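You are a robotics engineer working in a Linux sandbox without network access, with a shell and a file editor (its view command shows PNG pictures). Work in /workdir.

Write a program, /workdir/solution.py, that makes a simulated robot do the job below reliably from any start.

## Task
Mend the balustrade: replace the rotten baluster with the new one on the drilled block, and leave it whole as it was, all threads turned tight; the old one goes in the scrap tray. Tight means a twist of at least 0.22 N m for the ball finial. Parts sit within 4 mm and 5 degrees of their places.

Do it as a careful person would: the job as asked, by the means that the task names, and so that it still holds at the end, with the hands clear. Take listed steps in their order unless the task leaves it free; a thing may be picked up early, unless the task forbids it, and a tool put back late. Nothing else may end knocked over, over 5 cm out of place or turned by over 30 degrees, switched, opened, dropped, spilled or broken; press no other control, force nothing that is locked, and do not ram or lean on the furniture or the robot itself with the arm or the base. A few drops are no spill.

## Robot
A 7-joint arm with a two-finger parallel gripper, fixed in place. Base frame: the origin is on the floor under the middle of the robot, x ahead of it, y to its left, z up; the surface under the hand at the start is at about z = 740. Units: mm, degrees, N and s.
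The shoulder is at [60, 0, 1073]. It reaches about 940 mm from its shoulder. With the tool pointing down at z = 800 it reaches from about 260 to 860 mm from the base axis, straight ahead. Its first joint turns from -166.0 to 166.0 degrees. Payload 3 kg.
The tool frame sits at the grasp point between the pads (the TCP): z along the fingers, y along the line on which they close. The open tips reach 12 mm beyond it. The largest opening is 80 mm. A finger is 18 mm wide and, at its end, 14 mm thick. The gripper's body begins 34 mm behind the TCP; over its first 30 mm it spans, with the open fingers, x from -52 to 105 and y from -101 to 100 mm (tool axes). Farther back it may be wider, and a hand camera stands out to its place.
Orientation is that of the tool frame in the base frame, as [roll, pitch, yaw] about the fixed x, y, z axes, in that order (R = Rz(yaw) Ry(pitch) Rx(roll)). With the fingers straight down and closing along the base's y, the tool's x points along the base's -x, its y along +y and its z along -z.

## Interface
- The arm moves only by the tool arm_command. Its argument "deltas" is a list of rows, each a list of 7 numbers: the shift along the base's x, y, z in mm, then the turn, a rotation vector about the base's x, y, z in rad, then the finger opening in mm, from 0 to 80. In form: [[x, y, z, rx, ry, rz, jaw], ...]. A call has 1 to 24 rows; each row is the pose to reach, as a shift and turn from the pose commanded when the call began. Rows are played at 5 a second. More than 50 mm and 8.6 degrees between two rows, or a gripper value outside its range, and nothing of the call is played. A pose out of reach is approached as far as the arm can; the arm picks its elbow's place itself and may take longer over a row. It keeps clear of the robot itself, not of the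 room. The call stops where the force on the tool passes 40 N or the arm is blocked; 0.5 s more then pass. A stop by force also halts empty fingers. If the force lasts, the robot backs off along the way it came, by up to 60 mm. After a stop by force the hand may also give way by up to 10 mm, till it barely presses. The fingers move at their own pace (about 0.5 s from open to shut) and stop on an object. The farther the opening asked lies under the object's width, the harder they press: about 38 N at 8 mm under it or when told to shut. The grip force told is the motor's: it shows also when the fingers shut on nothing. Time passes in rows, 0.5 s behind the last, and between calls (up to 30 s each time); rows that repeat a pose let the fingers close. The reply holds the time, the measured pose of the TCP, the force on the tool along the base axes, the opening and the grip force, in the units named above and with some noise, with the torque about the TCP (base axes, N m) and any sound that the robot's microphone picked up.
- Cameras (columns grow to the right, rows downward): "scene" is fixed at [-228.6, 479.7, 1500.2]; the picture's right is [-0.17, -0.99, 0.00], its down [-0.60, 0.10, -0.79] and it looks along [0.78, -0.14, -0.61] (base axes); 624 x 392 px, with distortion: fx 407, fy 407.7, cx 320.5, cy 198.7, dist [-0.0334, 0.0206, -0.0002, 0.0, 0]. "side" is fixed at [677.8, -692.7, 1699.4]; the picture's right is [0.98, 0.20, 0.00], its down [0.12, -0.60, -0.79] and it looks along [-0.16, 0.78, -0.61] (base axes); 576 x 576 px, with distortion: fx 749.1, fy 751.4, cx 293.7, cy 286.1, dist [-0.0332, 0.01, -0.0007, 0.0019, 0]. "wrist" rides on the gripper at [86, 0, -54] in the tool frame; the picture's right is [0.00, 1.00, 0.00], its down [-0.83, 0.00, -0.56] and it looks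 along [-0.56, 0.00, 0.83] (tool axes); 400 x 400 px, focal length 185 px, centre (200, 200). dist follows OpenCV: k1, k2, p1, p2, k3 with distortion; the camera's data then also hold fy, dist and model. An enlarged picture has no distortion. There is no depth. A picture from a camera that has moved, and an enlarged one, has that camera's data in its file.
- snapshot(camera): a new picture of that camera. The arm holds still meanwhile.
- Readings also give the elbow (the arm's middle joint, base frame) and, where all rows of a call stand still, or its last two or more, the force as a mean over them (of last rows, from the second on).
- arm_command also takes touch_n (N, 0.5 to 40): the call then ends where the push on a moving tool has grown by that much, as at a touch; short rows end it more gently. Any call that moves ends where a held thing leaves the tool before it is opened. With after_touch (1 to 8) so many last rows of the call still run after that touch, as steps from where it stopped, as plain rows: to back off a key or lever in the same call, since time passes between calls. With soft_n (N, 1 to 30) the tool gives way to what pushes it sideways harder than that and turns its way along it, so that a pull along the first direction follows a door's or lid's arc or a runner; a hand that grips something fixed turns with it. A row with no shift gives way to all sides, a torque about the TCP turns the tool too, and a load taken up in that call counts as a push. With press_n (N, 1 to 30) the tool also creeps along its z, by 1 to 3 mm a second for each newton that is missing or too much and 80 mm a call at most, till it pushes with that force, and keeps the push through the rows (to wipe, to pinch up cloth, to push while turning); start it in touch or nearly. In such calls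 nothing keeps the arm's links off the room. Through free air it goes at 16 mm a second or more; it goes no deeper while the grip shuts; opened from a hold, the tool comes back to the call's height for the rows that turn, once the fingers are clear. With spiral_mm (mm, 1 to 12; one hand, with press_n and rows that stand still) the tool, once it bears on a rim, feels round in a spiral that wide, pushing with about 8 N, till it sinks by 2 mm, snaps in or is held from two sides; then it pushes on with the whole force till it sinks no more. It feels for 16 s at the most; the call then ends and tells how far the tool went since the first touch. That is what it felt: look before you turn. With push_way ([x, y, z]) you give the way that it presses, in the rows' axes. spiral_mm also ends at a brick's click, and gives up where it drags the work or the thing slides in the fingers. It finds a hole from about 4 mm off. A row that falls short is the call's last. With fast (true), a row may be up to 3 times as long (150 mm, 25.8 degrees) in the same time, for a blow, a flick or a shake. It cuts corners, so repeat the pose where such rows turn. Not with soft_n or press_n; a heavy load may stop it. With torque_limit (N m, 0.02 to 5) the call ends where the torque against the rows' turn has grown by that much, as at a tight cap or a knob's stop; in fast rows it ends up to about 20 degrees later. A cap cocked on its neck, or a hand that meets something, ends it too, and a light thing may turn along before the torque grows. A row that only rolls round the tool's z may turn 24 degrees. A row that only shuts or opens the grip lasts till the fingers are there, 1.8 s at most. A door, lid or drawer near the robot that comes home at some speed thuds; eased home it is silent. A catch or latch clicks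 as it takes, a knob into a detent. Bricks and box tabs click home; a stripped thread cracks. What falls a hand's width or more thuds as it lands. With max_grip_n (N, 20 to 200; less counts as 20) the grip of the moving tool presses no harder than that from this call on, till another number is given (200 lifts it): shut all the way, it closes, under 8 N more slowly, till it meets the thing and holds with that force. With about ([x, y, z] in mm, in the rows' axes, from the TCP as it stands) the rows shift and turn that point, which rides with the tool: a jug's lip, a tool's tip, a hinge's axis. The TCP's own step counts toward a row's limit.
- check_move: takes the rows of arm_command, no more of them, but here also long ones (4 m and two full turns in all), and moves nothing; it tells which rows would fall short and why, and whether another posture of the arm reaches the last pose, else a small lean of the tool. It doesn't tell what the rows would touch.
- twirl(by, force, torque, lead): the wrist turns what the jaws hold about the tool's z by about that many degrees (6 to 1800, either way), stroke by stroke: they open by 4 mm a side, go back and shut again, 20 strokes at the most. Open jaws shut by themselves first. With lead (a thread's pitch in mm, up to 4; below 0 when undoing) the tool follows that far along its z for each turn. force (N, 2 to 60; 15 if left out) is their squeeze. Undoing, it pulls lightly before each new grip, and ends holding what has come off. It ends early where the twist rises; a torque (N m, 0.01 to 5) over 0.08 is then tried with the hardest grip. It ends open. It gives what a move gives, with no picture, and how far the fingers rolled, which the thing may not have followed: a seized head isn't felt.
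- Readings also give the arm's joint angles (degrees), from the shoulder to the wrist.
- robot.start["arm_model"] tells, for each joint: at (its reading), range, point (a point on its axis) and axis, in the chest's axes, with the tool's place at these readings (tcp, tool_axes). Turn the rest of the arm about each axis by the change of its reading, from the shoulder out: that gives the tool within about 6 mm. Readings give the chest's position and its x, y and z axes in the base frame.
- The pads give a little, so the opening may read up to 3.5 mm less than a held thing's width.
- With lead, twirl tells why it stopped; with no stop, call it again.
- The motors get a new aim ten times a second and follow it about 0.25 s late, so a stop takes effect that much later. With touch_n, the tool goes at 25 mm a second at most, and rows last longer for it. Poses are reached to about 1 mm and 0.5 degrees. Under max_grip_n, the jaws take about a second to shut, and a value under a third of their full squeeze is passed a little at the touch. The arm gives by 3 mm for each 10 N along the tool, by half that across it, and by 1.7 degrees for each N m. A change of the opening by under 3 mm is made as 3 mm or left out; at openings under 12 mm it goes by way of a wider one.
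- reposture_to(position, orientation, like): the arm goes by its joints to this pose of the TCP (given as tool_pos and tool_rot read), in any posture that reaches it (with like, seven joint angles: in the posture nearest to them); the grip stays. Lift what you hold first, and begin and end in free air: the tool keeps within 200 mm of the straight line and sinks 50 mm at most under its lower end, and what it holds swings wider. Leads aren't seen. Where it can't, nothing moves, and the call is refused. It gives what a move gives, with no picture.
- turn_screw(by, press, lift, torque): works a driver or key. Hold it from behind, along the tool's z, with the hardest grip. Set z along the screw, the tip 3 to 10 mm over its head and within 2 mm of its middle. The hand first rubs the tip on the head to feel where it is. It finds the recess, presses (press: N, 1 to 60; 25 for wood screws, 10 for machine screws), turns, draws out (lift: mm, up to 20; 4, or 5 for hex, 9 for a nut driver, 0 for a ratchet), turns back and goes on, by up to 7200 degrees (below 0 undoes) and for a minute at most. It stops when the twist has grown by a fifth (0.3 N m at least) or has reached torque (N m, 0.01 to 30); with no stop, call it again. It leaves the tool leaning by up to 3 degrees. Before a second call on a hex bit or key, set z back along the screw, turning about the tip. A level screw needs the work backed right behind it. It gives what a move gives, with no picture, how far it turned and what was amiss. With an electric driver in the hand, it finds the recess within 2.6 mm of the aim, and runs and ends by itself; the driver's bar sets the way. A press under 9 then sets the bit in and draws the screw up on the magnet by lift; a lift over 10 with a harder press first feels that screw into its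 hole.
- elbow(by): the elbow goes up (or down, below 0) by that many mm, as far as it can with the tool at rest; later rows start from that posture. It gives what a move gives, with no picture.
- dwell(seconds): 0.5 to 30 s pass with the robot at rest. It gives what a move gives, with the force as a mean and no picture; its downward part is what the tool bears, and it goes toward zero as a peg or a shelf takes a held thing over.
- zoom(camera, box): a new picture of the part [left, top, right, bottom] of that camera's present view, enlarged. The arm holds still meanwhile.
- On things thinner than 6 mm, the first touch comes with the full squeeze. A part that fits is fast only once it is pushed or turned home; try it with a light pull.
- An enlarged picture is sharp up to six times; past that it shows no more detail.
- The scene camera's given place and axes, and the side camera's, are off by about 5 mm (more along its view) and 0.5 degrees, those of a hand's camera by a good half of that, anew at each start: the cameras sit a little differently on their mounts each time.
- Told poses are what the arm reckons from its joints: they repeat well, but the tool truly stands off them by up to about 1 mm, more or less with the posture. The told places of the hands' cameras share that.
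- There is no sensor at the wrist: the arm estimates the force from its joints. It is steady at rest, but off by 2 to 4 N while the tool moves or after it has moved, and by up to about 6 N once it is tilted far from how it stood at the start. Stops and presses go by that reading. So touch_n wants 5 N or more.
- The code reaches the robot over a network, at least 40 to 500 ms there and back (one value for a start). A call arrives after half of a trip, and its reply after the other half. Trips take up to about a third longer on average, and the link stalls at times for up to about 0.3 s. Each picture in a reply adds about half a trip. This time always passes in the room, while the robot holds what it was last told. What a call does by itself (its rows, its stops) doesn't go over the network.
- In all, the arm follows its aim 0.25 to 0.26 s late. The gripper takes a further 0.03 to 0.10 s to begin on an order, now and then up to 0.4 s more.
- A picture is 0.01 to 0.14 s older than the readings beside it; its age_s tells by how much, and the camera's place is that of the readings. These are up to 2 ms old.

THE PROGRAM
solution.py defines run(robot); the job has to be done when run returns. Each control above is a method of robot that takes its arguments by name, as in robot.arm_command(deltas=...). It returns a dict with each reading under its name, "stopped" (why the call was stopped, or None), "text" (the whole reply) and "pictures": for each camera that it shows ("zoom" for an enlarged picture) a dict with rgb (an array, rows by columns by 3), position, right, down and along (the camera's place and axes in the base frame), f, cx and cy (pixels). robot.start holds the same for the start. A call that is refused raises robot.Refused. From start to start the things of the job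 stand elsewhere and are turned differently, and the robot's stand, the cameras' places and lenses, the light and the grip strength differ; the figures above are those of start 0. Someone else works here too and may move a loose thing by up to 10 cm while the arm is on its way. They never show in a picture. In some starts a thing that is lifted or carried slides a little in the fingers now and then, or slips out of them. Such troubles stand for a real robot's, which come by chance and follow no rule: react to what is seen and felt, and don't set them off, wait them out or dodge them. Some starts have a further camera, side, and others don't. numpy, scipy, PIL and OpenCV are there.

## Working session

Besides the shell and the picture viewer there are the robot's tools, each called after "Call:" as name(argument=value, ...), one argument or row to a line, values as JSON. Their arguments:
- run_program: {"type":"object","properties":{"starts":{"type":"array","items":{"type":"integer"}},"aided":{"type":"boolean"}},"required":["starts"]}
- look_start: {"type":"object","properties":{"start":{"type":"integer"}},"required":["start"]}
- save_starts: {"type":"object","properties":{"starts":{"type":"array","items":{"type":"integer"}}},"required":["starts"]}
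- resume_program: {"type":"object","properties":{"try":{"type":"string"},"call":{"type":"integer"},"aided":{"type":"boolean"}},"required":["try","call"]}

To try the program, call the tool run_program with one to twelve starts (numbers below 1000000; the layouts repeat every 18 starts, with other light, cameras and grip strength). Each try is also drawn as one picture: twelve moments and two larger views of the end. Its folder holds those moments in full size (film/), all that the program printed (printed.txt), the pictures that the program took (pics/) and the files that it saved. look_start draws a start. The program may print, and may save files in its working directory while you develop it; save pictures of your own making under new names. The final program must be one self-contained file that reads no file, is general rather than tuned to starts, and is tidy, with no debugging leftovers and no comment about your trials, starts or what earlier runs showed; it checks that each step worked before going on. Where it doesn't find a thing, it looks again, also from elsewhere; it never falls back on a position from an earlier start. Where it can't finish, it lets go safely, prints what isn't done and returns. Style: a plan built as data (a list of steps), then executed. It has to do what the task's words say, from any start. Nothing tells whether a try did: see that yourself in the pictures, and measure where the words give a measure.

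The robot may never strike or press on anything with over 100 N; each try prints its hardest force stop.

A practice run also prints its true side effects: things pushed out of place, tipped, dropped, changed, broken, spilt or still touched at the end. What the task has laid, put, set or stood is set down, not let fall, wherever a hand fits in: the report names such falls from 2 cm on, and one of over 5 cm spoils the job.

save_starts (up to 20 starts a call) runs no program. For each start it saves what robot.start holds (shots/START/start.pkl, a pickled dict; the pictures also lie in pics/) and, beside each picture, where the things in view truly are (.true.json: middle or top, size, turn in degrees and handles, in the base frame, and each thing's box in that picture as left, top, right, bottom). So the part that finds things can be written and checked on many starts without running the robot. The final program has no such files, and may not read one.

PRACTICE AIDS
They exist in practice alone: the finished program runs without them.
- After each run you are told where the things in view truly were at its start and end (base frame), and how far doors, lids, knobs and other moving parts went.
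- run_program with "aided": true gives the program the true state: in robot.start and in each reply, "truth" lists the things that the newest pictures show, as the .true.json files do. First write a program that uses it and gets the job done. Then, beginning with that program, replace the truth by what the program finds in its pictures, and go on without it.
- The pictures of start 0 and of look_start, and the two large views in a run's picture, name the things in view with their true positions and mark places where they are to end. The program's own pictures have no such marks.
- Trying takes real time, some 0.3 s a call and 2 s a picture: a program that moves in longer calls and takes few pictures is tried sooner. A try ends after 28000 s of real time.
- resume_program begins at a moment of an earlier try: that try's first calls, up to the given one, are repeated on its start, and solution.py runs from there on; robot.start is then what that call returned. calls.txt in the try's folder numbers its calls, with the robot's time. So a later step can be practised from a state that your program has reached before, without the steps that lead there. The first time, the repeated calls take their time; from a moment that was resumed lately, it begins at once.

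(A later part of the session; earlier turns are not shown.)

```bash
cd /workdir && cat src/50_arm.py
```

```text
# ---------------------------------------------------------------- the arm

MAX_STRETCH = 706.0


class Trouble(Exception):
    """A step did not work out."""


class Pose:
    """A place of the tool. At zero angles the fingers point down; lean tips them along the yaw."""

    def __init__(self, position, yaw, lean=0.0, roll=0.0):
        self.position, self.yaw, self.lean, self.roll = vec(*position), yaw, lean, roll
        self.angles = vec(yaw, lean, roll)
        self.axes = Rotation.from_euler("ZYX", [yaw, -lean, roll], degrees=True).as_matrix() @ TOOL_DOWN

    @staticmethod
    def of(position, axes, near_yaw=None):
        """The pose with these axes; of its yaws, the one within the wrist's range or nearest near_yaw."""
        yaw, pitch, roll = Rotation.from_matrix(axes @ TOOL_DOWN).as_euler("ZYX", degrees=True)
        return Pose(position, wrap(yaw, azimuth(position) + 45 if near_yaw is None else near_yaw), -pitch, roll)

    def shifted(self, shift):
        return Pose(self.position + shift, *self.angles)

    def at_height(self, z):
        return self.shifted((z - self.position[2]) * UP)

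    def backed(self, distance):
        return self.shifted(-distance * self.axes[:, 2])

    def apart_from(self, other):
        """How much two poses differ; a degree counts as a millimetre."""
        return np.linalg.norm(np.r_[self.position - other.position, self.angles - other.angles])

    def line_to(self, goal, step, angle_step=8.0):
        shift, change = goal.position - self.position, goal.angles - self.angles
        count = max(1, math.ceil(np.linalg.norm(shift) / step), math.ceil(np.linalg.norm(change) / angle_step))
        return [Pose(self.position + t * shift, *(self.angles + t * change)) for t in np.arange(1, count + 1) / count]

    def wrist(self):
        """The middle of the wrist, and the way from the tool's axis to it."""
        along = self.axes[:, 2]
        behind = self.position - 207 * along
        inward = unit(np.cross(along, np.cross(SHOULDER - behind, along)))
        return behind + 88 * inward, inward

    def stretch(self):
        return np.linalg.norm(self.wrist()[0] - SHOULDER)

    def forearm(self):
        """The forearm's direction, with the elbow up."""
        span = self.wrist()[0] - SHOULDER
        length = np.linalg.norm(span)
        dip = math.acos(np.clip((392.8 ** 2 + length ** 2 - 326.6 ** 2) / (2 * 392.8 * length), -1, 1)) + 0.21
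        return turn(dip * unit(np.cross(UP, span))) @ span / length

    def strain(self):
        """0 where the arm takes this pose with ease; it grows near the limits of its joints."""
        stretch, forearm = self.stretch(), self.forearm()
        across = unit(np.cross(UP, self.wrist()[0] - SHOULDER))
        bend = math.degrees(math.asin(np.cross(forearm, self.axes[:, 2]) @ across)) if forearm[2] < -0.3 else 90
        twist = abs(self.yaw - azimuth(self.position) - 45)
        return (4 * max(0, stretch - MAX_STRETCH + 4) + max(0, 320 - stretch) + max(0, 10 - bend)
                + 4 * max(0, -15 - bend) + 4 * max(0, twist - 142))

    def within_reach(self):
        """This pose, drawn in or pushed out as far as the arm needs."""
        pose, outward = self, heading(azimuth(self.position))
        for _ in range(100):
            stretch = pose.stretch()
            if 300 <= stretch <= MAX_STRETCH:
                break
            pose = pose.shifted(outward * (5 if stretch < 300 else -5))
        return pose


def finger_boxes(opening, sizes):
    return [Box((-x, min(side * (opening / 2 + y) for y in ys), z0), (x, max(side * (opening / 2 + y) for y in ys), z1))
            for side in (-1, 1) for x, ys, (z0, z1) in sizes]


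def hand_in_view(position, axes, opening):
    """What of the gripper hides things from its own camera."""
    fingers = finger_boxes(opening, [(11, (-1.5, 16), (-14, 14)), (13, (3, 24), (-24, -5)), (14, (8, 34), (-40, -16))])
    return Body("hand", [Box((-40, -110, -110), (17, 110, -33))] + fingers, position, axes)


def arm_bodies(pose, opening):
    """Fingers, gripper with camera, wrist and forearm as blocks, to keep them clear of things."""
    (wrist, inward), forearm, along = pose.wrist(), pose.forearm(), pose.axes[:, 2]
    across = unit(np.cross(UP, forearm))
    fingers = finger_boxes(opening, [(9, (0, 14), (-18, 12)), (11, (0, 24), (-34, -18))])
    gripper = [Box((-52, -101, -110), (35, 101, -34)), Box((30, -30, -100), (108, 30, -34)),
               Box((-70, -70, -260), (70, 70, -110))]
    return [Body("fingers", fingers, pose.position, pose.axes), Body("gripper", gripper, pose.position, pose.axes),
            Body("wrist", [Box((-130, -125, -60), (55, 125, 55))], wrist,
                 np.c_[inward, np.cross(along, inward), along]),
            Body("forearm", [Box((-250, -125, -55), (0, 125, 55))], wrist,
                 np.c_[forearm, across, np.cross(forearm, across)])]


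class Arm:
    """Moves the tool. aim is the commanded pose, tool the measured one.

    A held part goes with the tool; lost is a part that has slipped out and is still to be found.
    """

    def __init__(self, robot):
        self.robot, self.held, self.hold, self.lost, self.pick_lean = robot, None, None, None, 0.0
        self.read(robot.start, azimuth(vec(*robot.start["tool_pos"])) - robot.start["joint angles"][6])
        self.aim, self.jaw = self.tool, min(self.opening, 80.0)

    def read(self, reply, near_yaw):
        axes = Rotation.from_euler("xyz", reply["tool_rot"], degrees=True).as_matrix()
        self.tool = Pose.of(vec(*reply["tool_pos"]), axes, near_yaw)
        self.force, self.twist = vec(*reply["ft_force"]), reply["torque"][2]
        self.opening, self.joints = reply["gripper_width"], vec(*reply["joint angles"])
        if self.held:
            self.held.put(*self.carried(self.tool))

    def note(self, reply, goal):
        """Take in the reply to a move. Returns why the arm stopped short of goal, or None."""
        self.read(reply, azimuth(vec(*reply["tool_pos"])) + 45)
        stopped = reply["stopped"]
        off = np.linalg.norm(self.tool.position - goal.position)
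        if not stopped and (off > 4 + np.linalg.norm(self.force) / 3 or abs(self.tool.yaw - goal.yaw) > 4):
            stopped = "the pose was not reached"
        self.aim = self.tool if stopped else goal
        if self.held and (self.opening < self.held.kind.width - 8.8 or "left the tool" in (stopped or "")):
            self.lost, self.held = self.held, None
            self.lost.fallen = True
            raise Trouble(f"the {self.lost.name} slipped out")
        return stopped

    def rows(self, poses):
        return [[*map(float, pose.position - self.aim.position),
                 *map(float, Rotation.from_matrix(pose.axes @ self.aim.axes.T).as_rotvec()), float(self.jaw)]
                for pose in poses]

    def play(self, poses, **options):
        """Go through the poses. Returns why the arm stopped short, or None."""
        for first in range(0, len(poses), 24):
            batch = poses[first:first + 24]
            stopped = self.note(self.robot.arm_command(deltas=self.rows(batch), **options), batch[-1])
            if stopped:
                return stopped
        return None

    def reaches(self, poses):
        """Whether the joints can go through these poses from where they are."""
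        some = poses[::-math.ceil(len(poses) / 24)][::-1]
        return "fall short" not in self.robot.check_move(deltas=self.rows(some))["text"]

    def drift(self):
        """How far the first joint has turned away from the hand; that swings the elbow aside."""
        return wrap(self.joints[0] - azimuth(self.tool.wrist()[0]))

    def straighten(self):
        """Bring the elbow back up, bit by bit. The hand needs free air around it."""
        for _ in range(4):
            drift = self.drift()
            if abs(drift) < 15:
                return
            like = self.joints - min(1, 45 / abs(drift)) * vec(drift, 0, self.joints[2], 0, 0, 0, 0)
            angles = Rotation.from_matrix(self.aim.axes).as_euler("xyz", degrees=True)
            try:
                reply = self.robot.reposture_to(position=self.aim.position.tolist(), orientation=angles.tolist(),
                                                like=like.tolist())
            except self.robot.Refused:
                return
            self.note(reply, self.aim)

    def follow(self, poses):
        stopped = self.play([pose for a, b in zip([self.aim] + poses, poses) for pose in a.line_to(b, 45.0, 8.4)])
        if stopped:
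            raise Trouble(f"the arm was stopped ({stopped})")

    def move(self, goal, step=20.0, angle_step=8.0):
        self.follow(self.aim.line_to(goal, step, angle_step))

    def feel(self, goal, force=7.0):
        """Move slowly to goal, the last bit slowest. Returns whether something is in the way."""
        for _ in range(4):
            poses, start = [self.aim] + self.aim.line_to(goal, 8.0, 4.0), self.tool.position
            if not self.play(poses[1:-1] + poses[-2].line_to(goal, 2.0), touch_n=force):
                return False
            if min(np.linalg.norm(self.tool.position - place) for place in (start, goal.position)) < 4:
                break
        return True

    def pull(self, distance):
        """Lift lightly. Returns whether the hand came up with no more than the weight of a part in it."""
        start, weight = self.aim, self.force[2]
        if not self.feel(start.shifted(distance * UP), 9) and self.force[2] > weight - 11:
            return True
        self.feel(start, 12)
        return False

    def set_jaw(self, opening, **options):
        if abs(opening - self.jaw) > 1 or options:
            self.jaw = opening
            self.play([self.aim], **options)

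    def squeeze(self, opening):
        """Shut the fingers in small steps, so that neither strikes what is between them."""
        steps = np.linspace(self.jaw, opening, max(1, int(abs(self.jaw - opening) / 3.3)) + 1)[1:]
        rows, self.jaw = [[0.0] * 6 + [float(step)] for step in steps], opening
        self.note(self.robot.arm_command(deltas=rows, max_grip_n=200), self.aim)

    def take_hold(self, part):
        """From now on the part goes with the tool, as it lies to it now."""
        self.held = part
        self.hold = (part.origin - self.tool.position) @ self.tool.axes, self.tool.axes.T @ part.axes

    def pick_up(self, part):
        self.take_hold(part)
        self.pick_lean, part.fallen = self.tool.lean, False

    def let_go(self, opening):
        self.held = None
        self.set_jaw(opening)

    def carried(self, pose):
        """Where the held part is with the tool at pose."""
        return pose.position + pose.axes @ self.hold[0], pose.axes @ self.hold[1]

    def pose_for(self, origin, yaw, tilt=0.0):
        """The pose at about this yaw that has the held part at origin: upright, or its foot tipped along the yaw."""
        head = self.hold[1][:, 2]
        axes = Pose(origin, yaw, tilt + math.degrees(math.atan2(-head[0], -head[2]))).axes
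        axes = swing(axes @ head, -Pose(origin, yaw, tilt).axes[:, 2]) @ axes
        return Pose.of(origin - axes @ self.hold[0], axes, yaw)

    def pose_lying(self, place, yaw):
        """The pose at about this yaw that has the held part lying on place, much as it was picked up."""
        kind, axes = self.held.kind, Pose(place, yaw, self.pick_lean).axes
        head, tilt = axes @ self.hold[1][:, 2], kind.rests[0][0]
        axes = swing(head, -Pose(place, bearing(-head), tilt).axes[:, 2]) @ axes
        return Pose.of(place + kind.height(tilt) * UP - axes @ self.hold[0], axes, yaw)


class Eyes:
    """Takes the pictures."""

    def __init__(self, robot, arm):
        self.robot, self.arm = robot, arm
        self.cameras = {name: Camera() for name in robot.start["pictures"]}
        self.first = [self.view(name, picture) for name, picture in robot.start["pictures"].items()]
        for view in self.first:
            view.camera.learn_bench([view])

    def view(self, name, picture):
        tool = self.arm.tool
        hand = [hand_in_view(tool.position, tool.axes, self.arm.opening)] if name == "wrist" else []
        return View(picture, self.cameras[name], hand)

    def snapshot(self, name):
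        return self.view(name, self.robot.snapshot(camera=name)["pictures"][name])

    def close_up(self, bodies):
        """The wrist camera's picture of the bodies, enlarged as far as they fit."""
        tool = self.arm.tool
        points = np.vstack([body.fill(30) for body in bodies]) - tool.position
        local = (points @ tool.axes - [86, 0, -54]) @ np.array([[0, 1, 0], [-0.83, 0, -0.56], [-0.56, 0, 0.83]]).T
        depth = np.maximum(local[:, 2:], 20)
        pixels, margin = 200 + 185 * local[:, :2] / depth, 185 * 20 / depth
        low, high = np.clip((pixels - margin).min(0), 0, 400), np.clip((pixels + margin).max(0), 0, 400)
        size = int(max(100, *(high - low)))
        if size > 320:
            return self.snapshot("wrist")
        left, top = (int(v) for v in np.clip((low + high - size) / 2, 0, 400 - size))
        reply = self.robot.zoom(camera="wrist", box=[left, top, left + size, top + size])
        return self.view("wrist", reply["pictures"]["zoom"])
```

```bash
cd /workdir && cat src/60_job.py
```

```text
# ---------------------------------------------------------------- finding things and getting about

TRAVEL_HEIGHT = 285.0       # over the bench, for the lowest point of the hand and its load
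CARRY_HEIGHT = 65.0         # the same, where a load passes over nothing tall
GOOD_FIT, ROUGH_FIT = 0.55, 0.25    # shares of an outline seen; the rough one does till the camera is set right
LEVEL = (0.3, 0.3)          # how far, in degrees, a standing thing may be off the level


class Workplace:
    """The things on the bench as the cameras show them, and safe ways among them."""

    def __init__(self, robot):
        self.arm = Arm(robot)
        self.eyes = Eyes(robot, self.arm)
        self.sill, self.tray, self.block = Part("sill", SILL), Part("tray", TRAY), Part("block", BLOCK)
        self.balusters = [Part("baluster", BALUSTER, vec(x, 0, SILL_TOP + SHOULDER_Z)) for x in SOCKET_X]
        self.parts = {part.name: part for part in (
            Part("drilled rail", DRILLED_RAIL, vec(0, 0, POST_TOP + 7)),
            Part("handrail", HANDRAIL, vec(0, 0, POST_TOP + 25)),
            Part("first finial", FINIAL, vec(STUD_X[0], 0, POST_TOP + 36 + FINIAL_FOOT)),
            Part("second finial", FINIAL, vec(STUD_X[1], 0, POST_TOP + 36 + FINIAL_FOOT)))}
        self.things = [self.sill] + self.balusters + list(self.parts.values())
        self.sill.origin = vec(*Bench.MIDDLE[:2], BENCH_Z)
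        for part in self.things[1:]:
            part.set_on(self.sill, part.home)
        self.bench, self.first_stand, self.views, self.cloud = None, None, [], {}

    def group(self, part):
        """The parts that stand and move together with this one, the carrying one first."""
        base = part.base or part
        return [base] + [thing for thing in self.things if thing.base is base]

    def besides(self, parts):
        return [thing for thing in self.things if thing not in parts]

    def obstacles(self, ignore):
        things = self.besides(list(ignore) + [self.arm.held])
        for thing in things:
            if thing not in self.cloud:
                cloud = thing.local(thing.fill(10))
                self.cloud[thing] = cloud[TRAY_HOLLOW.distance(cloud) > 0] if thing is self.tray else cloud
        return np.vstack([thing.world(self.cloud[thing]) for thing in things]
                         + ([self.bench.points] if self.bench else []))

    def moving_bodies(self, pose, opening):
        held, bodies = self.arm.held, arm_bodies(pose, opening)
        return bodies + ([Body(held.name, [held.kind.hull], *self.arm.carried(pose))] if held else [])

    def gaps(self, pose, points, opening=None):
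        """How far, up to 40 mm, the fingers, gripper, wrist, forearm and load stay from the points and the bench."""
        points, gaps = points[np.abs(points[:, :2] - pose.position[:2]).max(1) < 420], []
        for body in self.moving_bodies(pose, self.arm.jaw if opening is None else opening):
            lowest = body.fill(999)[:, 2].min()
            near = body.local(points[points[:, 2] > lowest - 40])
            over_bench = 4 * (lowest - BENCH_Z) if body.name in ("gripper", "wrist", "forearm") else 40.0
            gaps.append(min(40.0, over_bench, *(box.distance(near).min() for box in body.solids if len(near))))
        return np.array(gaps)

    def worth(self, pose, points, opening=None):
        """How good a pose is to grip or let go in, with the way to it."""
        gap = min(self.gaps(pose.backed(back), points, opening)[:4].min() for back in (0, 65))
        return min(gap, 3 * gap) - pose.strain()

    def way_up(self, pose, points):
        """Where the hand has to go from pose so that it can rise without brushing or hooking anything."""
        wanted, choices = np.minimum(self.gaps(pose, points), 14) - 2, []
        ways = [-pose.axes[:, 2]] + [heading(angle) for angle in range(0, 360, 45)]
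        for shift in [0 * UP] + [length * way for length in (30, 70, 120) for way in ways]:
            via = pose.shifted(shift)
            top = via.shifted(max(0, BENCH_Z + TRAVEL_HEIGHT - via.position[2]) * UP)
            lack = max(0, via.strain() - pose.strain() - 2) + max(
                0, *((wanted - self.gaps(p, points)).max() for p in pose.line_to(via, 15) + via.line_to(top, 15)))
            choices.append((lack + 0.03 * np.linalg.norm(shift), via))
            if lack == 0:
                break
        return min(choices, key=lambda choice: choice[0])[1]

    def route(self, goal):
        """The poses that lead to goal: straight if that is short and clear, else over the top of all things."""
        start, points = self.arm.aim, self.obstacles([])
        if np.linalg.norm((goal.position - start.position)[:2]) < 160:
            straight = [pose.within_reach() for pose in start.line_to(goal, 20.0)[:-1]] + [goal]
            wanted = np.minimum(np.minimum(self.gaps(start, points), self.gaps(goal, points)), 22) - 3
            if all((self.gaps(pose, points) >= wanted).all() for pose in straight):
                return straight
        hang = max(pose.position[2] - body.fill(999)[:, 2].min()
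                   for pose in start.line_to(goal, 999, 15) + [start] for body in self.moving_bodies(pose, 80))
        out, back = self.way_up(start, points), self.way_up(goal, points)
        ends = [vec(azimuth(p.position), np.linalg.norm((p.position - SHOULDER)[:2]),
                    max(p.position[2], BENCH_Z + TRAVEL_HEIGHT + hang), *p.angles) for p in (out, back)]
        ways = []
        for t in np.linspace(0, 1, 2 + int(abs(ends[1][0] - ends[0][0]) / 20)):
            side, radius, z, *angles = ends[0] + t * (ends[1] - ends[0])
            ways.append(Pose(around_robot(side, radius, z), *angles).within_reach())
        if self.arm.held:
            ways = self.lowered(ways, points, BENCH_Z + CARRY_HEIGHT + hang, out, back)
        poses = start.line_to(out, 10.0)
        for way in ways:
            poses += [pose.within_reach() for pose in poses[-1].line_to(way, 40.0)]
        return poses + poses[-1].line_to(back, 20.0) + back.line_to(goal, 10.0)

    def lowered(self, ways, points, floor, out, back):
        """A way over the top, let down as far as all stays well clear: a load is carried no higher than need be."""
        poses = ways[:1] + [pose.within_reach() for a, b in zip(ways, ways[1:]) for pose in a.line_to(b, 25.0, 6.0)]
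        heights = []
        for pose in poses:
            strain, lower = pose.strain() + 1, pose.shifted(-25 * UP)
            while lower.position[2] > floor and lower.strain() <= strain and self.gaps(lower, points).min() > 30:
                lower = lower.shifted(-25 * UP)
            heights.append(lower.position[2] + 25)
        heights[0], heights[-1] = max(heights[0], out.position[2]), max(heights[-1], back.position[2])
        return [pose.at_height(z) for pose, z in zip(poses, ndimage.maximum_filter1d(heights, 3))]

    def hop(self, goal):
        self.arm.follow(self.route(goal))

    def travel(self, goal):
        """Go to goal; an elbow that has drifted aside is first put right, at a reach that suits the shoulder."""
        arm = self.arm
        if abs(arm.drift()) > 40:
            radius = 400 if arm.joints[1] < 0 else 640
            self.hop(Pose(around_robot(azimuth(arm.aim.position), radius, BENCH_Z + 480), arm.aim.yaw).within_reach())
            arm.straighten()
        self.hop(goal)

    def choose(self, options):
        """Of options (merit, poses to go through, ...), the best one that the joints allow."""
        options = sorted(options, key=lambda option: -option[0])
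        for option in options[:20] if len(options) > 1 else []:
            merit, poses = option[:2]
            if merit > options[0][0] - 25 and self.arm.reaches(self.route(poses[0]) + poses[1:]):
                return option
        return options[0]

    def look_from_above(self, point, height, twist=0.0):
        """Bring the wrist camera this high over the bench and have it face point."""
        yaw = azimuth(point) + twist
        position = point * [1, 1, 0] + (BENCH_Z + height) * UP
        self.travel(Pose(position - 0.25 * (position[2] - point[2]) * heading(yaw), yaw, -8).within_reach())

    def seek(self, views, parts, reach, turns, enough=GOOD_FIT):
        """Search for parts around their present place. Returns whether they were found; else they stay."""
        poses = [part.pose() for part in parts]
        if search(views, parts, self.besides(parts), reach, turns, count=8) > enough:
            return True
        for part, pose in zip(parts, poses):
            part.put(*pose)
        return False

    def confirm(self, views, parts, spread, axes=np.eye(3)):
        """Fit parts near their present place. Returns whether they were seen there; else they stay."""
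        poses = [part.pose() for part in parts]
        if fit(views, parts, self.things, spread, axes) > GOOD_FIT:
            return True
        for part, pose in zip(parts, poses):
            part.put(*pose)
        return False

    def locate(self, part):
        """Look where a part is now, searching from other places if need be. Returns whether it had moved."""
        before, lookout = part.fill(999), self.arm.aim
        group = sorted(self.group(part), key=lambda thing: thing is self.block)
        views = [self.eyes.close_up(group)]
        found = self.confirm(views, group, (5, 5, 0.5, 0, 0, 10 if part.kind is FINIAL and part.lies() else 1.5))
        missing = found and part.base is self.sill and not self.confirm(views, [part], (1.5, 1.5, 0.5, *LEVEL, 0.5))
        if missing and part.kind is BALUSTER:
            self.find_anew(part)
        elif missing or not found:
            self.look_for(part, group)
        moved = np.abs(part.fill(999) - before).max() > 8
        if not moved and self.arm.aim is not lookout:
            self.hop(lookout)
        return moved

    def look_for(self, part, group):
        """Search for a part and those that stand with it: from here, from above, then all over the bench."""
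        turns = np.arange(-45, 46, 3.75) if len(group[0].turns()) > 1 else np.zeros(1)
        for twist in (None, 0, 90, -90):
            if twist is not None:
                self.look_from_above(part.origin, 400, twist)
            if self.seek([self.eyes.snapshot("wrist")], group, 140, turns):
                return
        if part.kind.rests:
            self.find_anew(part)
        elif not self.seek(self.sweep(0) + self.sweep(90), group, 600, 2 * turns):
            raise Trouble(f"the {part.name} is not to be seen")

    def seats(self, part):
        """How a part could sit on its seat after a fall, also halfway down: the carrying part, place and axes."""
        home, depth = part.home, part.kind.depth
        if part.kind is FINIAL:
            return [(self.sill, home + THREAD_DEPTH * UP, np.eye(3))]
        if part.kind is BALUSTER:
            on_block = [(self.block, (BLOCK_TOP + SHOULDER_Z) * UP, np.eye(3))] if part.tint == "wood" else []
            return on_block + ([(self.sill, home, np.eye(3))] if home is not None else [])
        ends = itertools.product(np.linspace(0, depth, 5), repeat=2)
        return [(self.sill, home + (a + b) / 2 * UP, turn([0, (a - b) / np.ptp(STUD_X), 0])) for a, b in ends]

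    def find_rest(self, views, part, reach):
        """Put a part where and how it matches the pictures best. Returns the share of its outline seen there."""
        below, found = part.origin * [1, 1, 0] + self.sill.origin[2] * UP, []

        def rate(base, spread, doubt=0.0):
            seen = fit(views, [part], self.things, spread)
            merit = seen + 0.5 * tint_share(views, part, self.things, part.tint) - doubt
            found.append((merit, seen, base, part.pose()))

        for base, place, axes in self.seats(part):
            part.put(base.world(place), base.axes @ axes)
            rate(base, (2, 2, 3, 1, 1, 1))
        for tilt, slope, level in part.kind.rests:
            part.put(below + (level + part.kind.height(tilt, slope)) * UP, tipped(tilt, slope))
            seen = search(views, [part], self.besides([part]), reach, part.turns(), count=8)
            if not seen or self.bench and not self.bench.inland[self.bench.cells(part.origin)]:
                continue
            origin, axes = part.pose()
            if slope or 0 < tilt < 85:      # it leans on something
                for roll in (0, 45, 90, -45) if slope else (0,):
                    part.put(origin, axes @ tipped(roll))
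                    fit(views, [part], self.things, (8, 8, 10, 6, 6, 4))
                    rate(None, (3, 3, 3, 4, 4, 2), doubt=0.08)
            else:
                rate(None, (3, 3, 4, *LEVEL, 4))
        _, seen, part.base, pose = max(found, key=lambda entry: entry[0])
        part.put(*pose)
        return seen

    def find_anew(self, part):
        """Find a part that has fallen or been moved: back in a seat, or wherever it has come to rest."""
        last, views = part.pose(), []
        for twists, reach in (((-40, 50), 200), ((140, -90), 350), ((), 1100)):
            for twist in twists:
                self.look_from_above(last[0] * [1, 1, 0] + BENCH_Z * UP, 420, twist)
                views.append(self.eyes.snapshot("wrist"))
            views += [] if twists else self.sweep(0) + self.sweep(90)
            part.base = None
            self.confirm(views, self.group(self.sill), (5, 5, 0.5, 0, 0, 1.5))
            if self.find_rest(views, part, reach) > GOOD_FIT - 0.15:
                closer = []
                for twist in (-70, 30, 130):
                    self.look_from_above(part.origin, 330, twist)
                    closer.append(self.eyes.close_up([part]))
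                if self.find_rest(closer, part, 40) > GOOD_FIT:
                    return
            part.put(*last)
        raise Trouble(f"the {part.name} is not to be found")

    def sweep(self, twist):
        """Wrist pictures along that stretch of the bench which lies within reach."""
        sides = np.arange(-150, 151, 5.0)
        ring = np.array([[around_robot(side, radius) for side in sides] for radius in range(400, 751, 25)])
        bench = np.max([view.tint_at("bench", ring, view.clear_of([]))[0] for view in self.eyes.first], axis=0)
        sides = np.r_[sides[bench.sum(0) > 3], azimuth(self.sill.origin)]
        views = []
        for side in np.linspace(sides.min() + 10, sides.max() - 10, 2 + int(np.ptp(sides) / 50)):
            self.look_from_above(around_robot(side, 680), 470, twist)
            views.append(self.eyes.snapshot("wrist"))
        return views

    def size_up(self, frame):
        """Look at the balustrade from several sides, and set the wrist camera right by it. Returns whether it is there."""
        camera = self.eyes.cameras["wrist"]
        self.look_from_above(self.sill.origin + 130 * UP, 480)
        self.views = [self.eyes.snapshot("wrist")]
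        if not self.seek(self.views, frame, 140, np.arange(-20, 21, 5.0), ROUGH_FIT):
            return False
        for twist in (140, 30, -80):
            self.look_from_above(self.sill.origin + 130 * UP, 350, twist)
            self.views.append(self.eyes.snapshot("wrist"))
        if fit(self.views, frame, [], (4, 4, 1.5, 0.1, 0.1, 1), camera=camera) > GOOD_FIT:
            return True
        camera.shift, camera.rotation = np.zeros(3), np.eye(3)
        return False

    def find_balustrade(self):
        """Find the balustrade in the first pictures, or else by going along the bench."""
        frame = self.group(self.sill)
        for twist in (None, 0, 90):
            views = self.eyes.first if twist is None else self.sweep(twist)
            move_together(frame, self.sill.origin, (Bench.MIDDLE - self.sill.origin) * [1, 1, 0], np.eye(3))
            if self.seek(views, frame, 800, HALF_TURN, ROUGH_FIT) and self.size_up(frame):
                self.first_stand = self.sill.at(*self.sill.pose())
                return
        raise Trouble("the balustrade was not found")

    def survey(self):
        """Find the tray and the new baluster, the free places on the bench, and what is in the way."""
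        new = self.parts["new baluster"] = Part("new baluster", BALUSTER)
        self.block.origin = self.tray.origin = vec(*Bench.MIDDLE[:2], self.sill.origin[2])
        new.set_on(self.block, (BLOCK_TOP + SHOULDER_Z) * UP)
        missing = [([self.tray], HALF_TURN), ([new, self.block], [0.0])]
        for twist in (0, 90, -60):
            self.views += self.sweep(twist)
            self.eyes.cameras["wrist"].learn_bench(self.views)
            for parts, turns in list(missing):
                if self.seek(self.views, parts, 800, turns):
                    self.things += parts
                    missing.remove((parts, turns))
            if not missing:
                self.bench = Bench(self.views, self.things, self.sill.origin[2])
                return
        raise Trouble(f"the {missing[0][0][0].name} was not found")
```

```bash
cd /workdir && cat src/90_plan.py; cat dev/debug.py
```

```text
# ---------------------------------------------------------------- the job

class Job(Threading):
    """The steps of the plan. Each can be taken up again from whatever state a trouble has left."""

    def take_off_finial(self, name):
        finial = self.parts[name]
        if finial.base is self.sill:
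            self.unscrew(finial)
        elif finial.origin[2] > BENCH_Z + POST_TOP:     # it has fallen onto the handrail
            self.take(finial, LEANS)
        if finial is self.arm.held:
            self.set_down(finial)

    def take_off_rail(self, name):
        rail = self.parts[name]
        if rail.origin[2] > BENCH_Z + SILL_TOP:
            self.take(rail)
            self.set_down(rail)

    def views_of_balusters(self):
        """More and more pictures of the row of balusters, each from another side."""
        views, facing = [], wrap(self.sill.yaw() + 90 - azimuth(self.sill.origin), 0, 180)
        for twist in (facing, facing / 2 + 20, facing / 2 - 20):
            behind = self.sill.origin + 60 * heading(azimuth(self.sill.origin) + twist)
            self.look_from_above(behind + 60 * UP, 320, twist)
            self.locate(self.sill)
            views.append(self.eyes.close_up(self.balusters))
            yield views

    def find_rotten(self):
        """The rotten baluster is the one that has lost the colour of wood."""
        for views in self.views_of_balusters():
            shares = [tint_share(views, baluster, self.things, "wood") for baluster in self.balusters]
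            if sorted(shares)[1] > min(shares) + 0.3:
                number, new = int(np.argmin(shares)), self.parts["new baluster"]
                rotten = self.parts["rotten baluster"] = self.balusters[number]
                rotten.name, rotten.tint = "rotten baluster", "grey"
                self.balusters[number], new.home = new, rotten.home
                return
        raise Trouble("no baluster looks rotten")

    def lies_in_tray(self, part):
        ends = self.tray.local(part.world([TIP_Z * UP, -TIP_Z * UP]))
        return TRAY.hull.distance(ends).max() < 0

    def scrap(self, name):
        part = self.parts[name]
        fallen_in = part.fallen and self.ease(part, self.obstacles([part])) > 0
        if part is not self.arm.held and (fallen_in or not self.lies_in_tray(part)):
            self.take(part, [self.lean_for(part.grip_point() + 30 * UP)],
                      lambda pose: self.facing(pose.yaw) - 0.3 * abs(pose.lean))
        if part is self.arm.held:
            self.lay_in_tray(part)
        self.look_from_above(self.tray.origin, 300)
        if not self.confirm([self.eyes.close_up([self.tray])], [part], (20, 20, 2, 0, 0, 15)):
            self.find_anew(part)
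        if not self.lies_in_tray(part):
            raise Trouble(f"the {name} does not lie in the tray")
        part.base = self.tray

    def sits(self, part):
        """Whether a baluster or rail is in its place on the sill."""
        ends = np.array([(-100, 0, 0), (100, 0, 0)]) * (not part.kind.round)
        off = np.abs(self.sill.local(part.world(ends)) - ends - part.home).max()
        return part.base is self.sill and off < 3 and not part.fallen

    def stand_in_socket(self, part):
        home, points = self.sill.world(part.home), self.obstacles([part])

        @functools.cache
        def suits_socket(lean):
            poses = [Pose(home + part.kind.grip * UP, yaw, lean).backed(6) for yaw in self.socket_yaws(home)]
            worth = max(self.worth(pose, points, part.kind.opening) for pose in poses) if abs(lean) < 75 else 0
            return 38 * np.clip(worth / 5, 0, 1)

        for _ in range(4):
            if self.sits(part):
                return
            if part is not self.arm.held:
                self.take(part, [self.lean_for(part.grip_point(), home + 90 * UP)],
                          lambda pose: part.lies() and suits_socket(round(part.upright_lean(pose))))
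            if abs(self.arm.pose_for(home, 0).lean) < 75 and not part.is_held_by_middle(self.arm.tool):
                return self.seat(part)
            self.set_down(part)
        raise Trouble(f"the {part.name} cannot be brought upright")

    def put_baluster_in(self, name):
        self.stand_in_socket(self.parts[name])

    def check_balusters(self):
        """Look that each baluster stands in its socket, and put back any that has been knocked askew."""
        for _ in range(4):
            for baluster in sorted(self.balusters, key=lambda part: part is not self.arm.held):
                self.stand_in_socket(baluster)
            askew = self.balusters
            for views in self.views_of_balusters():
                askew = [part for part in askew if not self.confirm(views[-1:], [part], (1, 1, 0.7, 1, 1, 0))]
                if not askew:
                    return
            for baluster in askew:
                self.find_anew(baluster)
            if all(map(self.sits, askew)):
                return
        raise Trouble("the balusters do not stand in their sockets")

    def put_rail_back(self, name):
        rail = self.parts[name]

        def suits_sill(pose):
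            return -Pose.of(self.sill.world(rail.home), yawed(self.sill.yaw() - rail.yaw()) @ pose.axes).strain()

        if self.sits(rail):
            return
        if rail.kind is DRILLED_RAIL:
            self.take_off_rail(name)    # in case it has fallen onto the balusters
            self.check_balusters()
        self.take(rail, bonus=suits_sill)
        self.seat(rail)

    def screw_on(self, name):
        finial = self.parts[name]
        lean, low, high = self.stroke_range(finial)
        if finial.base is not self.sill:
            self.fetch(finial, lean)
        elif finial.slack >= FREE_AFTER:    # it has fallen onto its stud
            self.unscrew(finial)
        if finial is self.arm.held:
            self.start_thread(finial, low, high)
        self.tighten(finial)

    def set_straight(self):
        """Turning the finials nudges the whole balustrade: ease it up by the handrail and back to where it stood."""
        arm, sill, rail, first = self.arm, self.sill, self.parts["handrail"], self.first_stand
        studs = [(x, 0, 0) for x in STUD_X]
        for _ in range(3):
            self.look_from_above(sill.origin + 130 * UP, 350)
            self.locate(sill)
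            if np.linalg.norm((sill.world(studs) - first.world(studs))[:, :2], axis=1).max() < 2.5:
                return
            self.reach_for(rail, lambda: self.grips(rail))
            self.shut_on(rail)
            start, shift, angle = arm.aim, (first.origin - sill.origin) * [1, 1, 0], wrap(first.yaw() - sill.yaw())
            goal = Pose(start.position + shift, start.yaw + angle, start.lean, start.roll)
            for pose in (start.shifted(6 * UP), goal.shifted(6 * UP), goal.shifted(-1.5 * UP)):
                arm.move(pose, step=1.5, angle_step=0.5)
            move_together(self.group(sill), sill.origin, shift, yawed(angle))
            self.release(rail)

    def inspect(self):
        """Look whether each part sits in its place."""
        views = []
        for twist in (-50, 50):
            self.look_from_above(self.sill.origin + 130 * UP, 350, twist)
            self.locate(self.sill)
            views.append(self.eyes.snapshot("wrist"))
        for name in ("new baluster", "handrail", "first finial", "second finial"):
            if fit(views, [self.parts[name]], self.things, (1, 1, 0.7, *LEVEL, 0.3)) < GOOD_FIT - 0.1:
                raise Trouble(f"the {name} is not seen in its place")

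    def recover(self):
        """After a trouble: draw the hand back, and find what has slipped. Only a baluster stays in the hand."""
        arm = self.arm
        if arm.held and arm.held.kind is not BALUSTER:
            self.set_down(arm.held)
        if arm.held:
            arm.set_jaw(arm.jaw, max_grip_n=200)
        elif arm.tool.position[2] < BENCH_Z + TRAVEL_HEIGHT:
            arm.set_jaw(max(arm.jaw, min(80, arm.opening + 18)))
            arm.move(arm.aim.backed(45).within_reach(), step=12)
        if arm.lost:
            self.find_anew(arm.lost)
            arm.lost = None

    def let_go(self):
        if self.arm.held:
            self.set_down(self.arm.held)

    def stand_clear(self):
        self.look_from_above(around_robot(azimuth(self.arm.aim.position), 550), 450)


PLAN = [
    ("find the balustrade", Job.find_balustrade),
    ("look the bench over", Job.survey),
    ("unscrew the first finial", Job.take_off_finial, "first finial"),
    ("unscrew the second finial", Job.take_off_finial, "second finial"),
    ("lift the handrail off", Job.take_off_rail, "handrail"),
    ("lift the drilled rail off", Job.take_off_rail, "drilled rail"),
    ("find the rotten baluster", Job.find_rotten),
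    ("lay the rotten baluster in the tray", Job.scrap, "rotten baluster"),
    ("put the new baluster in", Job.put_baluster_in, "new baluster"),
    ("put the drilled rail back", Job.put_rail_back, "drilled rail"),
    ("put the handrail back", Job.put_rail_back, "handrail"),
    ("screw the second finial tight", Job.screw_on, "second finial"),
    ("screw the first finial tight", Job.screw_on, "first finial"),
    ("set the balustrade straight", Job.set_straight),
    ("check the balustrade", Job.inspect),
    ("stand clear", Job.stand_clear),
]
RETRIES = 3


def attempt(title, *actions):
    """Carry the actions out in turn. Returns whether all went well."""
    try:
        for action in actions:
            action()
    except Exception as trouble:    # whatever it was, the hand still has to let go safely
        print(f"{title}: {trouble}")
        return False
    return True


def run(robot):
    job = Job(robot)
    for number, (title, step, *arguments) in enumerate(PLAN):
        action = functools.partial(step, job, *arguments)
        if not (attempt(title, action) or any(attempt(title, job.recover, action) for _ in range(RETRIES))):
            attempt("let go", job.let_go)
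            attempt("stand clear", job.stand_clear)
            print("Not done: " + "; ".join(entry[0] for entry in PLAN[number:]))
            return
    print("The balustrade is mended.")


# ======== development logging (not part of the solution)
import pickle, inspect, traceback, os
np.set_printoptions(precision=1, suppress=True, linewidth=200)
_S = dict(clock=0, n=0, calls=0, rec=[], truth=None, log=None, job=None, k=0)
def _log(*a):
    print('%5.1f #%d' % (_S['clock'], _S['calls']), *a, file=_S['log'], flush=True)
def _swivel(r):
    axes = Rotation.from_euler('xyz', r['tool_rot'], degrees=True).as_matrix()
    span = unit(Pose.of(vec(*r['tool_pos']), axes).wrist()[0] - SHOULDER); e = vec(*r['elbow']) - SHOULDER
    side = unit(np.cross(UP, span)); return math.degrees(math.atan2(e @ side, e @ np.cross(span, side)))
class _Robot:
    def __init__(s, r): s.r, s.start, s.Refused = r, r.start, r.Refused
    def __getattr__(s, name):
        def call(**kw):
            r = getattr(s.r, name)(**kw); _S['calls'] += 1
            _S['clock'] = r.get('clock', _S['clock']); _S['truth'] = r.get('truth', _S['truth'])
            if name == 'check_move' and 'short' in r['text']: _log('   check', r['text'][-110:])
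            if 'limit at 40' in (r.get('stopped') or ''): _log('   FORCE', r['stopped'])
            if name == 'reposture_to': _log('   reposture', r['joint angles'], r['stopped'])
            if name == 'arm_command':
                who = [f.function for f in inspect.stack()[3:9] if f.function not in ('_f', 'follow')]
                ex = [l for l in r['text'].split('\n') if l.startswith(('sound', 'heard', 'out of reach')) or 'leant' in l]
                _log('  ', '<'.join(who[:3]), len(kw['deltas']), {k: v for k, v in kw.items() if k != 'deltas'} or '', vec(*r['tool_pos']), 'F', vec(*r['ft_force']), 'Tz', r['torque'][2], 'w', r['gripper_width'], (r['stopped'] or '')[:90], r.get('sound', ''), *ex, 'J', ' '.join('%d' % a for a in r['joint angles']), 'sw %d' % _swivel(r))
            return r
        return call
_view = Eyes.view
def _v(self, name, pic):
    v = _view(self, name, pic); t = self.arm.tool; v.n = _S['n']; _S['n'] += 1
    _S['rec'].append(dict(pic=pic, p=t.position, R=t.axes, w=self.arm.opening, camera=name, truth=_S['truth'])); return v
Eyes.view = _v
_fit = fit
_fits = []
def fit(views, bodies, others, spread, *a, **k):
    before = bodies[0].pose(); who = [f.function for f in inspect.stack()[1:4]]
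    cam = views[0].camera
    entry = dict(views=[v.n for v in views], bodies=[(b.name, *b.pose()) for b in bodies], others=[(b.name, *b.pose()) for b in others if b not in bodies], spread=spread, axes=a, cam=(cam.shift, cam.rotation, cam.bench_colour), who=who, guides=[float(s.origin[0]) if hasattr(s,'origin') else float(s.centre[0]) for s in bodies[0].solids] if bodies[0].name == 'guides' else None)
    r = _fit(views, bodies, others, spread, *a, **k); b = bodies[0]
    if who[0] in ('fit_held', 'search', 'find_rest'): return r
    return _note(views, bodies, entry, who, before, r)
_held = fit_held
def fit_held(view, part, others, axes):
    cam = view.camera; before = part.pose(); who = ['check_hold'] + [f.function for f in inspect.stack()[2:4]]
    entry = dict(views=[view.n], bodies=[(part.name, *before)], others=[(b.name, *b.pose()) for b in others if b is not part], spread=(3,.5,3,.3,3,.3), axes=(axes,), cam=(cam.shift, cam.rotation, cam.bench_colour), who=who, guides=None)
    return _note([view], [part], entry, who, before, _held(view, part, others, axes))
def _note(views, bodies, entry, who, before, r):
    b = bodies[0]
    entry.update(after=[b.pose() for b in bodies], share=r); _fits.append(entry)
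    tr = ''
    if _S['truth']:
        ts = [t for t in _S['truth'] if t.get('centre') and (b.name.split()[-1] in t['name'])]
        if ts:
            t = min(ts, key=lambda t: np.linalg.norm(vec(*t['centre']) - b.origin)); tr = 'true %s %s %s' % (t['centre'], t['yaw'], t.get('tilt'))
    _log('fit%d' % (len(_fits) - 1), '<'.join(who[:2]), 'v%d' % views[-1].n, b.name, len(bodies), '%.2f' % r, b.origin, 'yaw %.1f tilt %.1f' % (b.yaw(), b.tilt()), 'd', b.origin - before[0], tr)
    return r
_KINDS = {k: v for k, v in globals().items() if isinstance(v, Kind)}
class _P(pickle.Pickler):
    def persistent_id(s, o):
        if isinstance(o, _Robot): return 'robot'
        if isinstance(o, View): return 'view'
        if isinstance(o, type) and o.__name__ in globals() and globals()[o.__name__] is o and o.__module__ == Kind.__module__: return 'g:' + o.__name__
        for k, v in _KINDS.items():
            if o is v: return 'g:' + k
            if o is v.solids: return 's:' + k
class _U(pickle.Unpickler):
    def persistent_load(s, i): return _S['robot'] if i == 'robot' else None if i == 'view' else _Job if i == 'g:Job' else globals()[i[2:]] if i[0] == 'g' else globals()[i[2:]].solids
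_Job = Job
def _wrap(k, title, step):
    def f(job, *a):
        _S['job'] = job; _S['k'] = k; _log('==', k, title)
        if k > 1 and not os.path.exists('state%d.pkl' % k):
            globals()['Job'] = _Job
            with open('state%d.pkl' % k, 'wb') as o: _P(o).dump((job, _S['calls']))
        return step(job, *a)
    return f
PLAN = [(t, _wrap(k, t, s), *a) for k, (t, s, *a) in enumerate(PLAN)]
_RESUME = None
_DROPS = []
_LOST = None
_lift = Handling.lift
def _l(self, part):
    key = (part.name, part.base is self.sill)
    if _DROPS and _DROPS[0] == 'timed':
        rng = _S.setdefault('rng', np.random.default_rng(int(1000 * abs(sum(_S['robot'].start['joint angles']))) + int(_S['robot'].start['pictures']['wrist']['rgb'].sum()))); done = _S.setdefault('done', set())
        key = (part.name, _S['k'] > 7); _S['fuse'] = None
        if key not in done and rng.uniform() < _DROPS[1].get(part.name.split()[-1] + ('_back' if key[1] else ''), _DROPS[1].get(part.name.split()[-1], 0)): _S['fuse'] = int(1 + rng.exponential(8))
        done.add(key)
    _lift(self, part)
    for d in list(_DROPS):
        if isinstance(d, tuple) and d[0] == part.name:
            _DROPS.remove(d); a = self.arm
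            a.move(Pose(a.aim.position + vec(*d[1]), a.aim.yaw, a.aim.lean + d[2], a.aim.roll))
            a.held = None; a.lost = part; a.set_jaw(min(80, part.kind.width + 25)); raise Trouble('dropped ' + part.name)
Handling.lift = _l
_follow = Arm.follow
def _f(self, poses):
    if self.held and _S.get('fuse'):
        if _S['fuse'] <= len(poses):
            _follow(self, poses[:_S['fuse']]); _S['fuse'] = None; part = self.lost = self.held; self.held = None; part.fallen = True
            self.set_jaw(min(80, part.kind.width + 25)); raise Trouble('dropped %s at %s' % (part.name, self.tool.position.round()))
        _S['fuse'] -= len(poses)
    return _follow(self, poses)
Arm.follow = _f
_choose = Workplace.choose
def _c(self, options):
    r = _choose(self, options); _log('   choose', inspect.stack()[1].function, '%.0f' % r[0], r[1][0].angles); return r
Workplace.choose = _c
_attempt = attempt
def attempt(title, *actions):
    def guard(a):
        def g():
            try: a()
            except Trouble: raise
            except Exception: print(traceback.format_exc()[-900:]); raise
        return g
    return _attempt(title, *map(guard, actions))
_run = run
_print = print
def print(*a, **k):
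    if 'file' not in k: _print('%5.1f #%d !!' % (_S['clock'], _S['calls']), *a, file=_S['log'], flush=True)
    _print(*a, **k)
def run(robot):
    _S['log'] = open('log.txt', 'w')
    try:
        _S['robot'] = r = _Robot(robot)
        if _RESUME:
            job, _S['calls'] = _U(open('%s/state%d.pkl' % _RESUME[:2], 'rb')).load()
            job.views = []; job.eyes.first = [job.eyes.snapshot('scene')]; job.arm.pick_lean = 0; job.arm.joints = vec(*robot.start['joint angles'])
            if not getattr(job, 'first_stand', None): job.first_stand = _U(open('%s/state2.pkl' % _RESUME[0], 'rb')).load()[0].sill
            if _LOST:
                a = job.arm; a.read(robot.start, azimuth(vec(*robot.start['tool_pos'])) + 45); a.aim = a.tool; a.jaw = 80; job.parts[_LOST].base = None; job.find_anew(job.parts[_LOST])
            globals()['Job'] = lambda robot: job
            PLAN[:] = PLAN[_RESUME[1]:_RESUME[2]]
        _run(r)
    except Exception: print(traceback.format_exc()[-900:])
    finally: pickle.dump(_S['rec'], open('rec.pkl', 'wb')); pickle.dump(_fits, open('fits.pkl', 'wb')); _S['log'].close()
```

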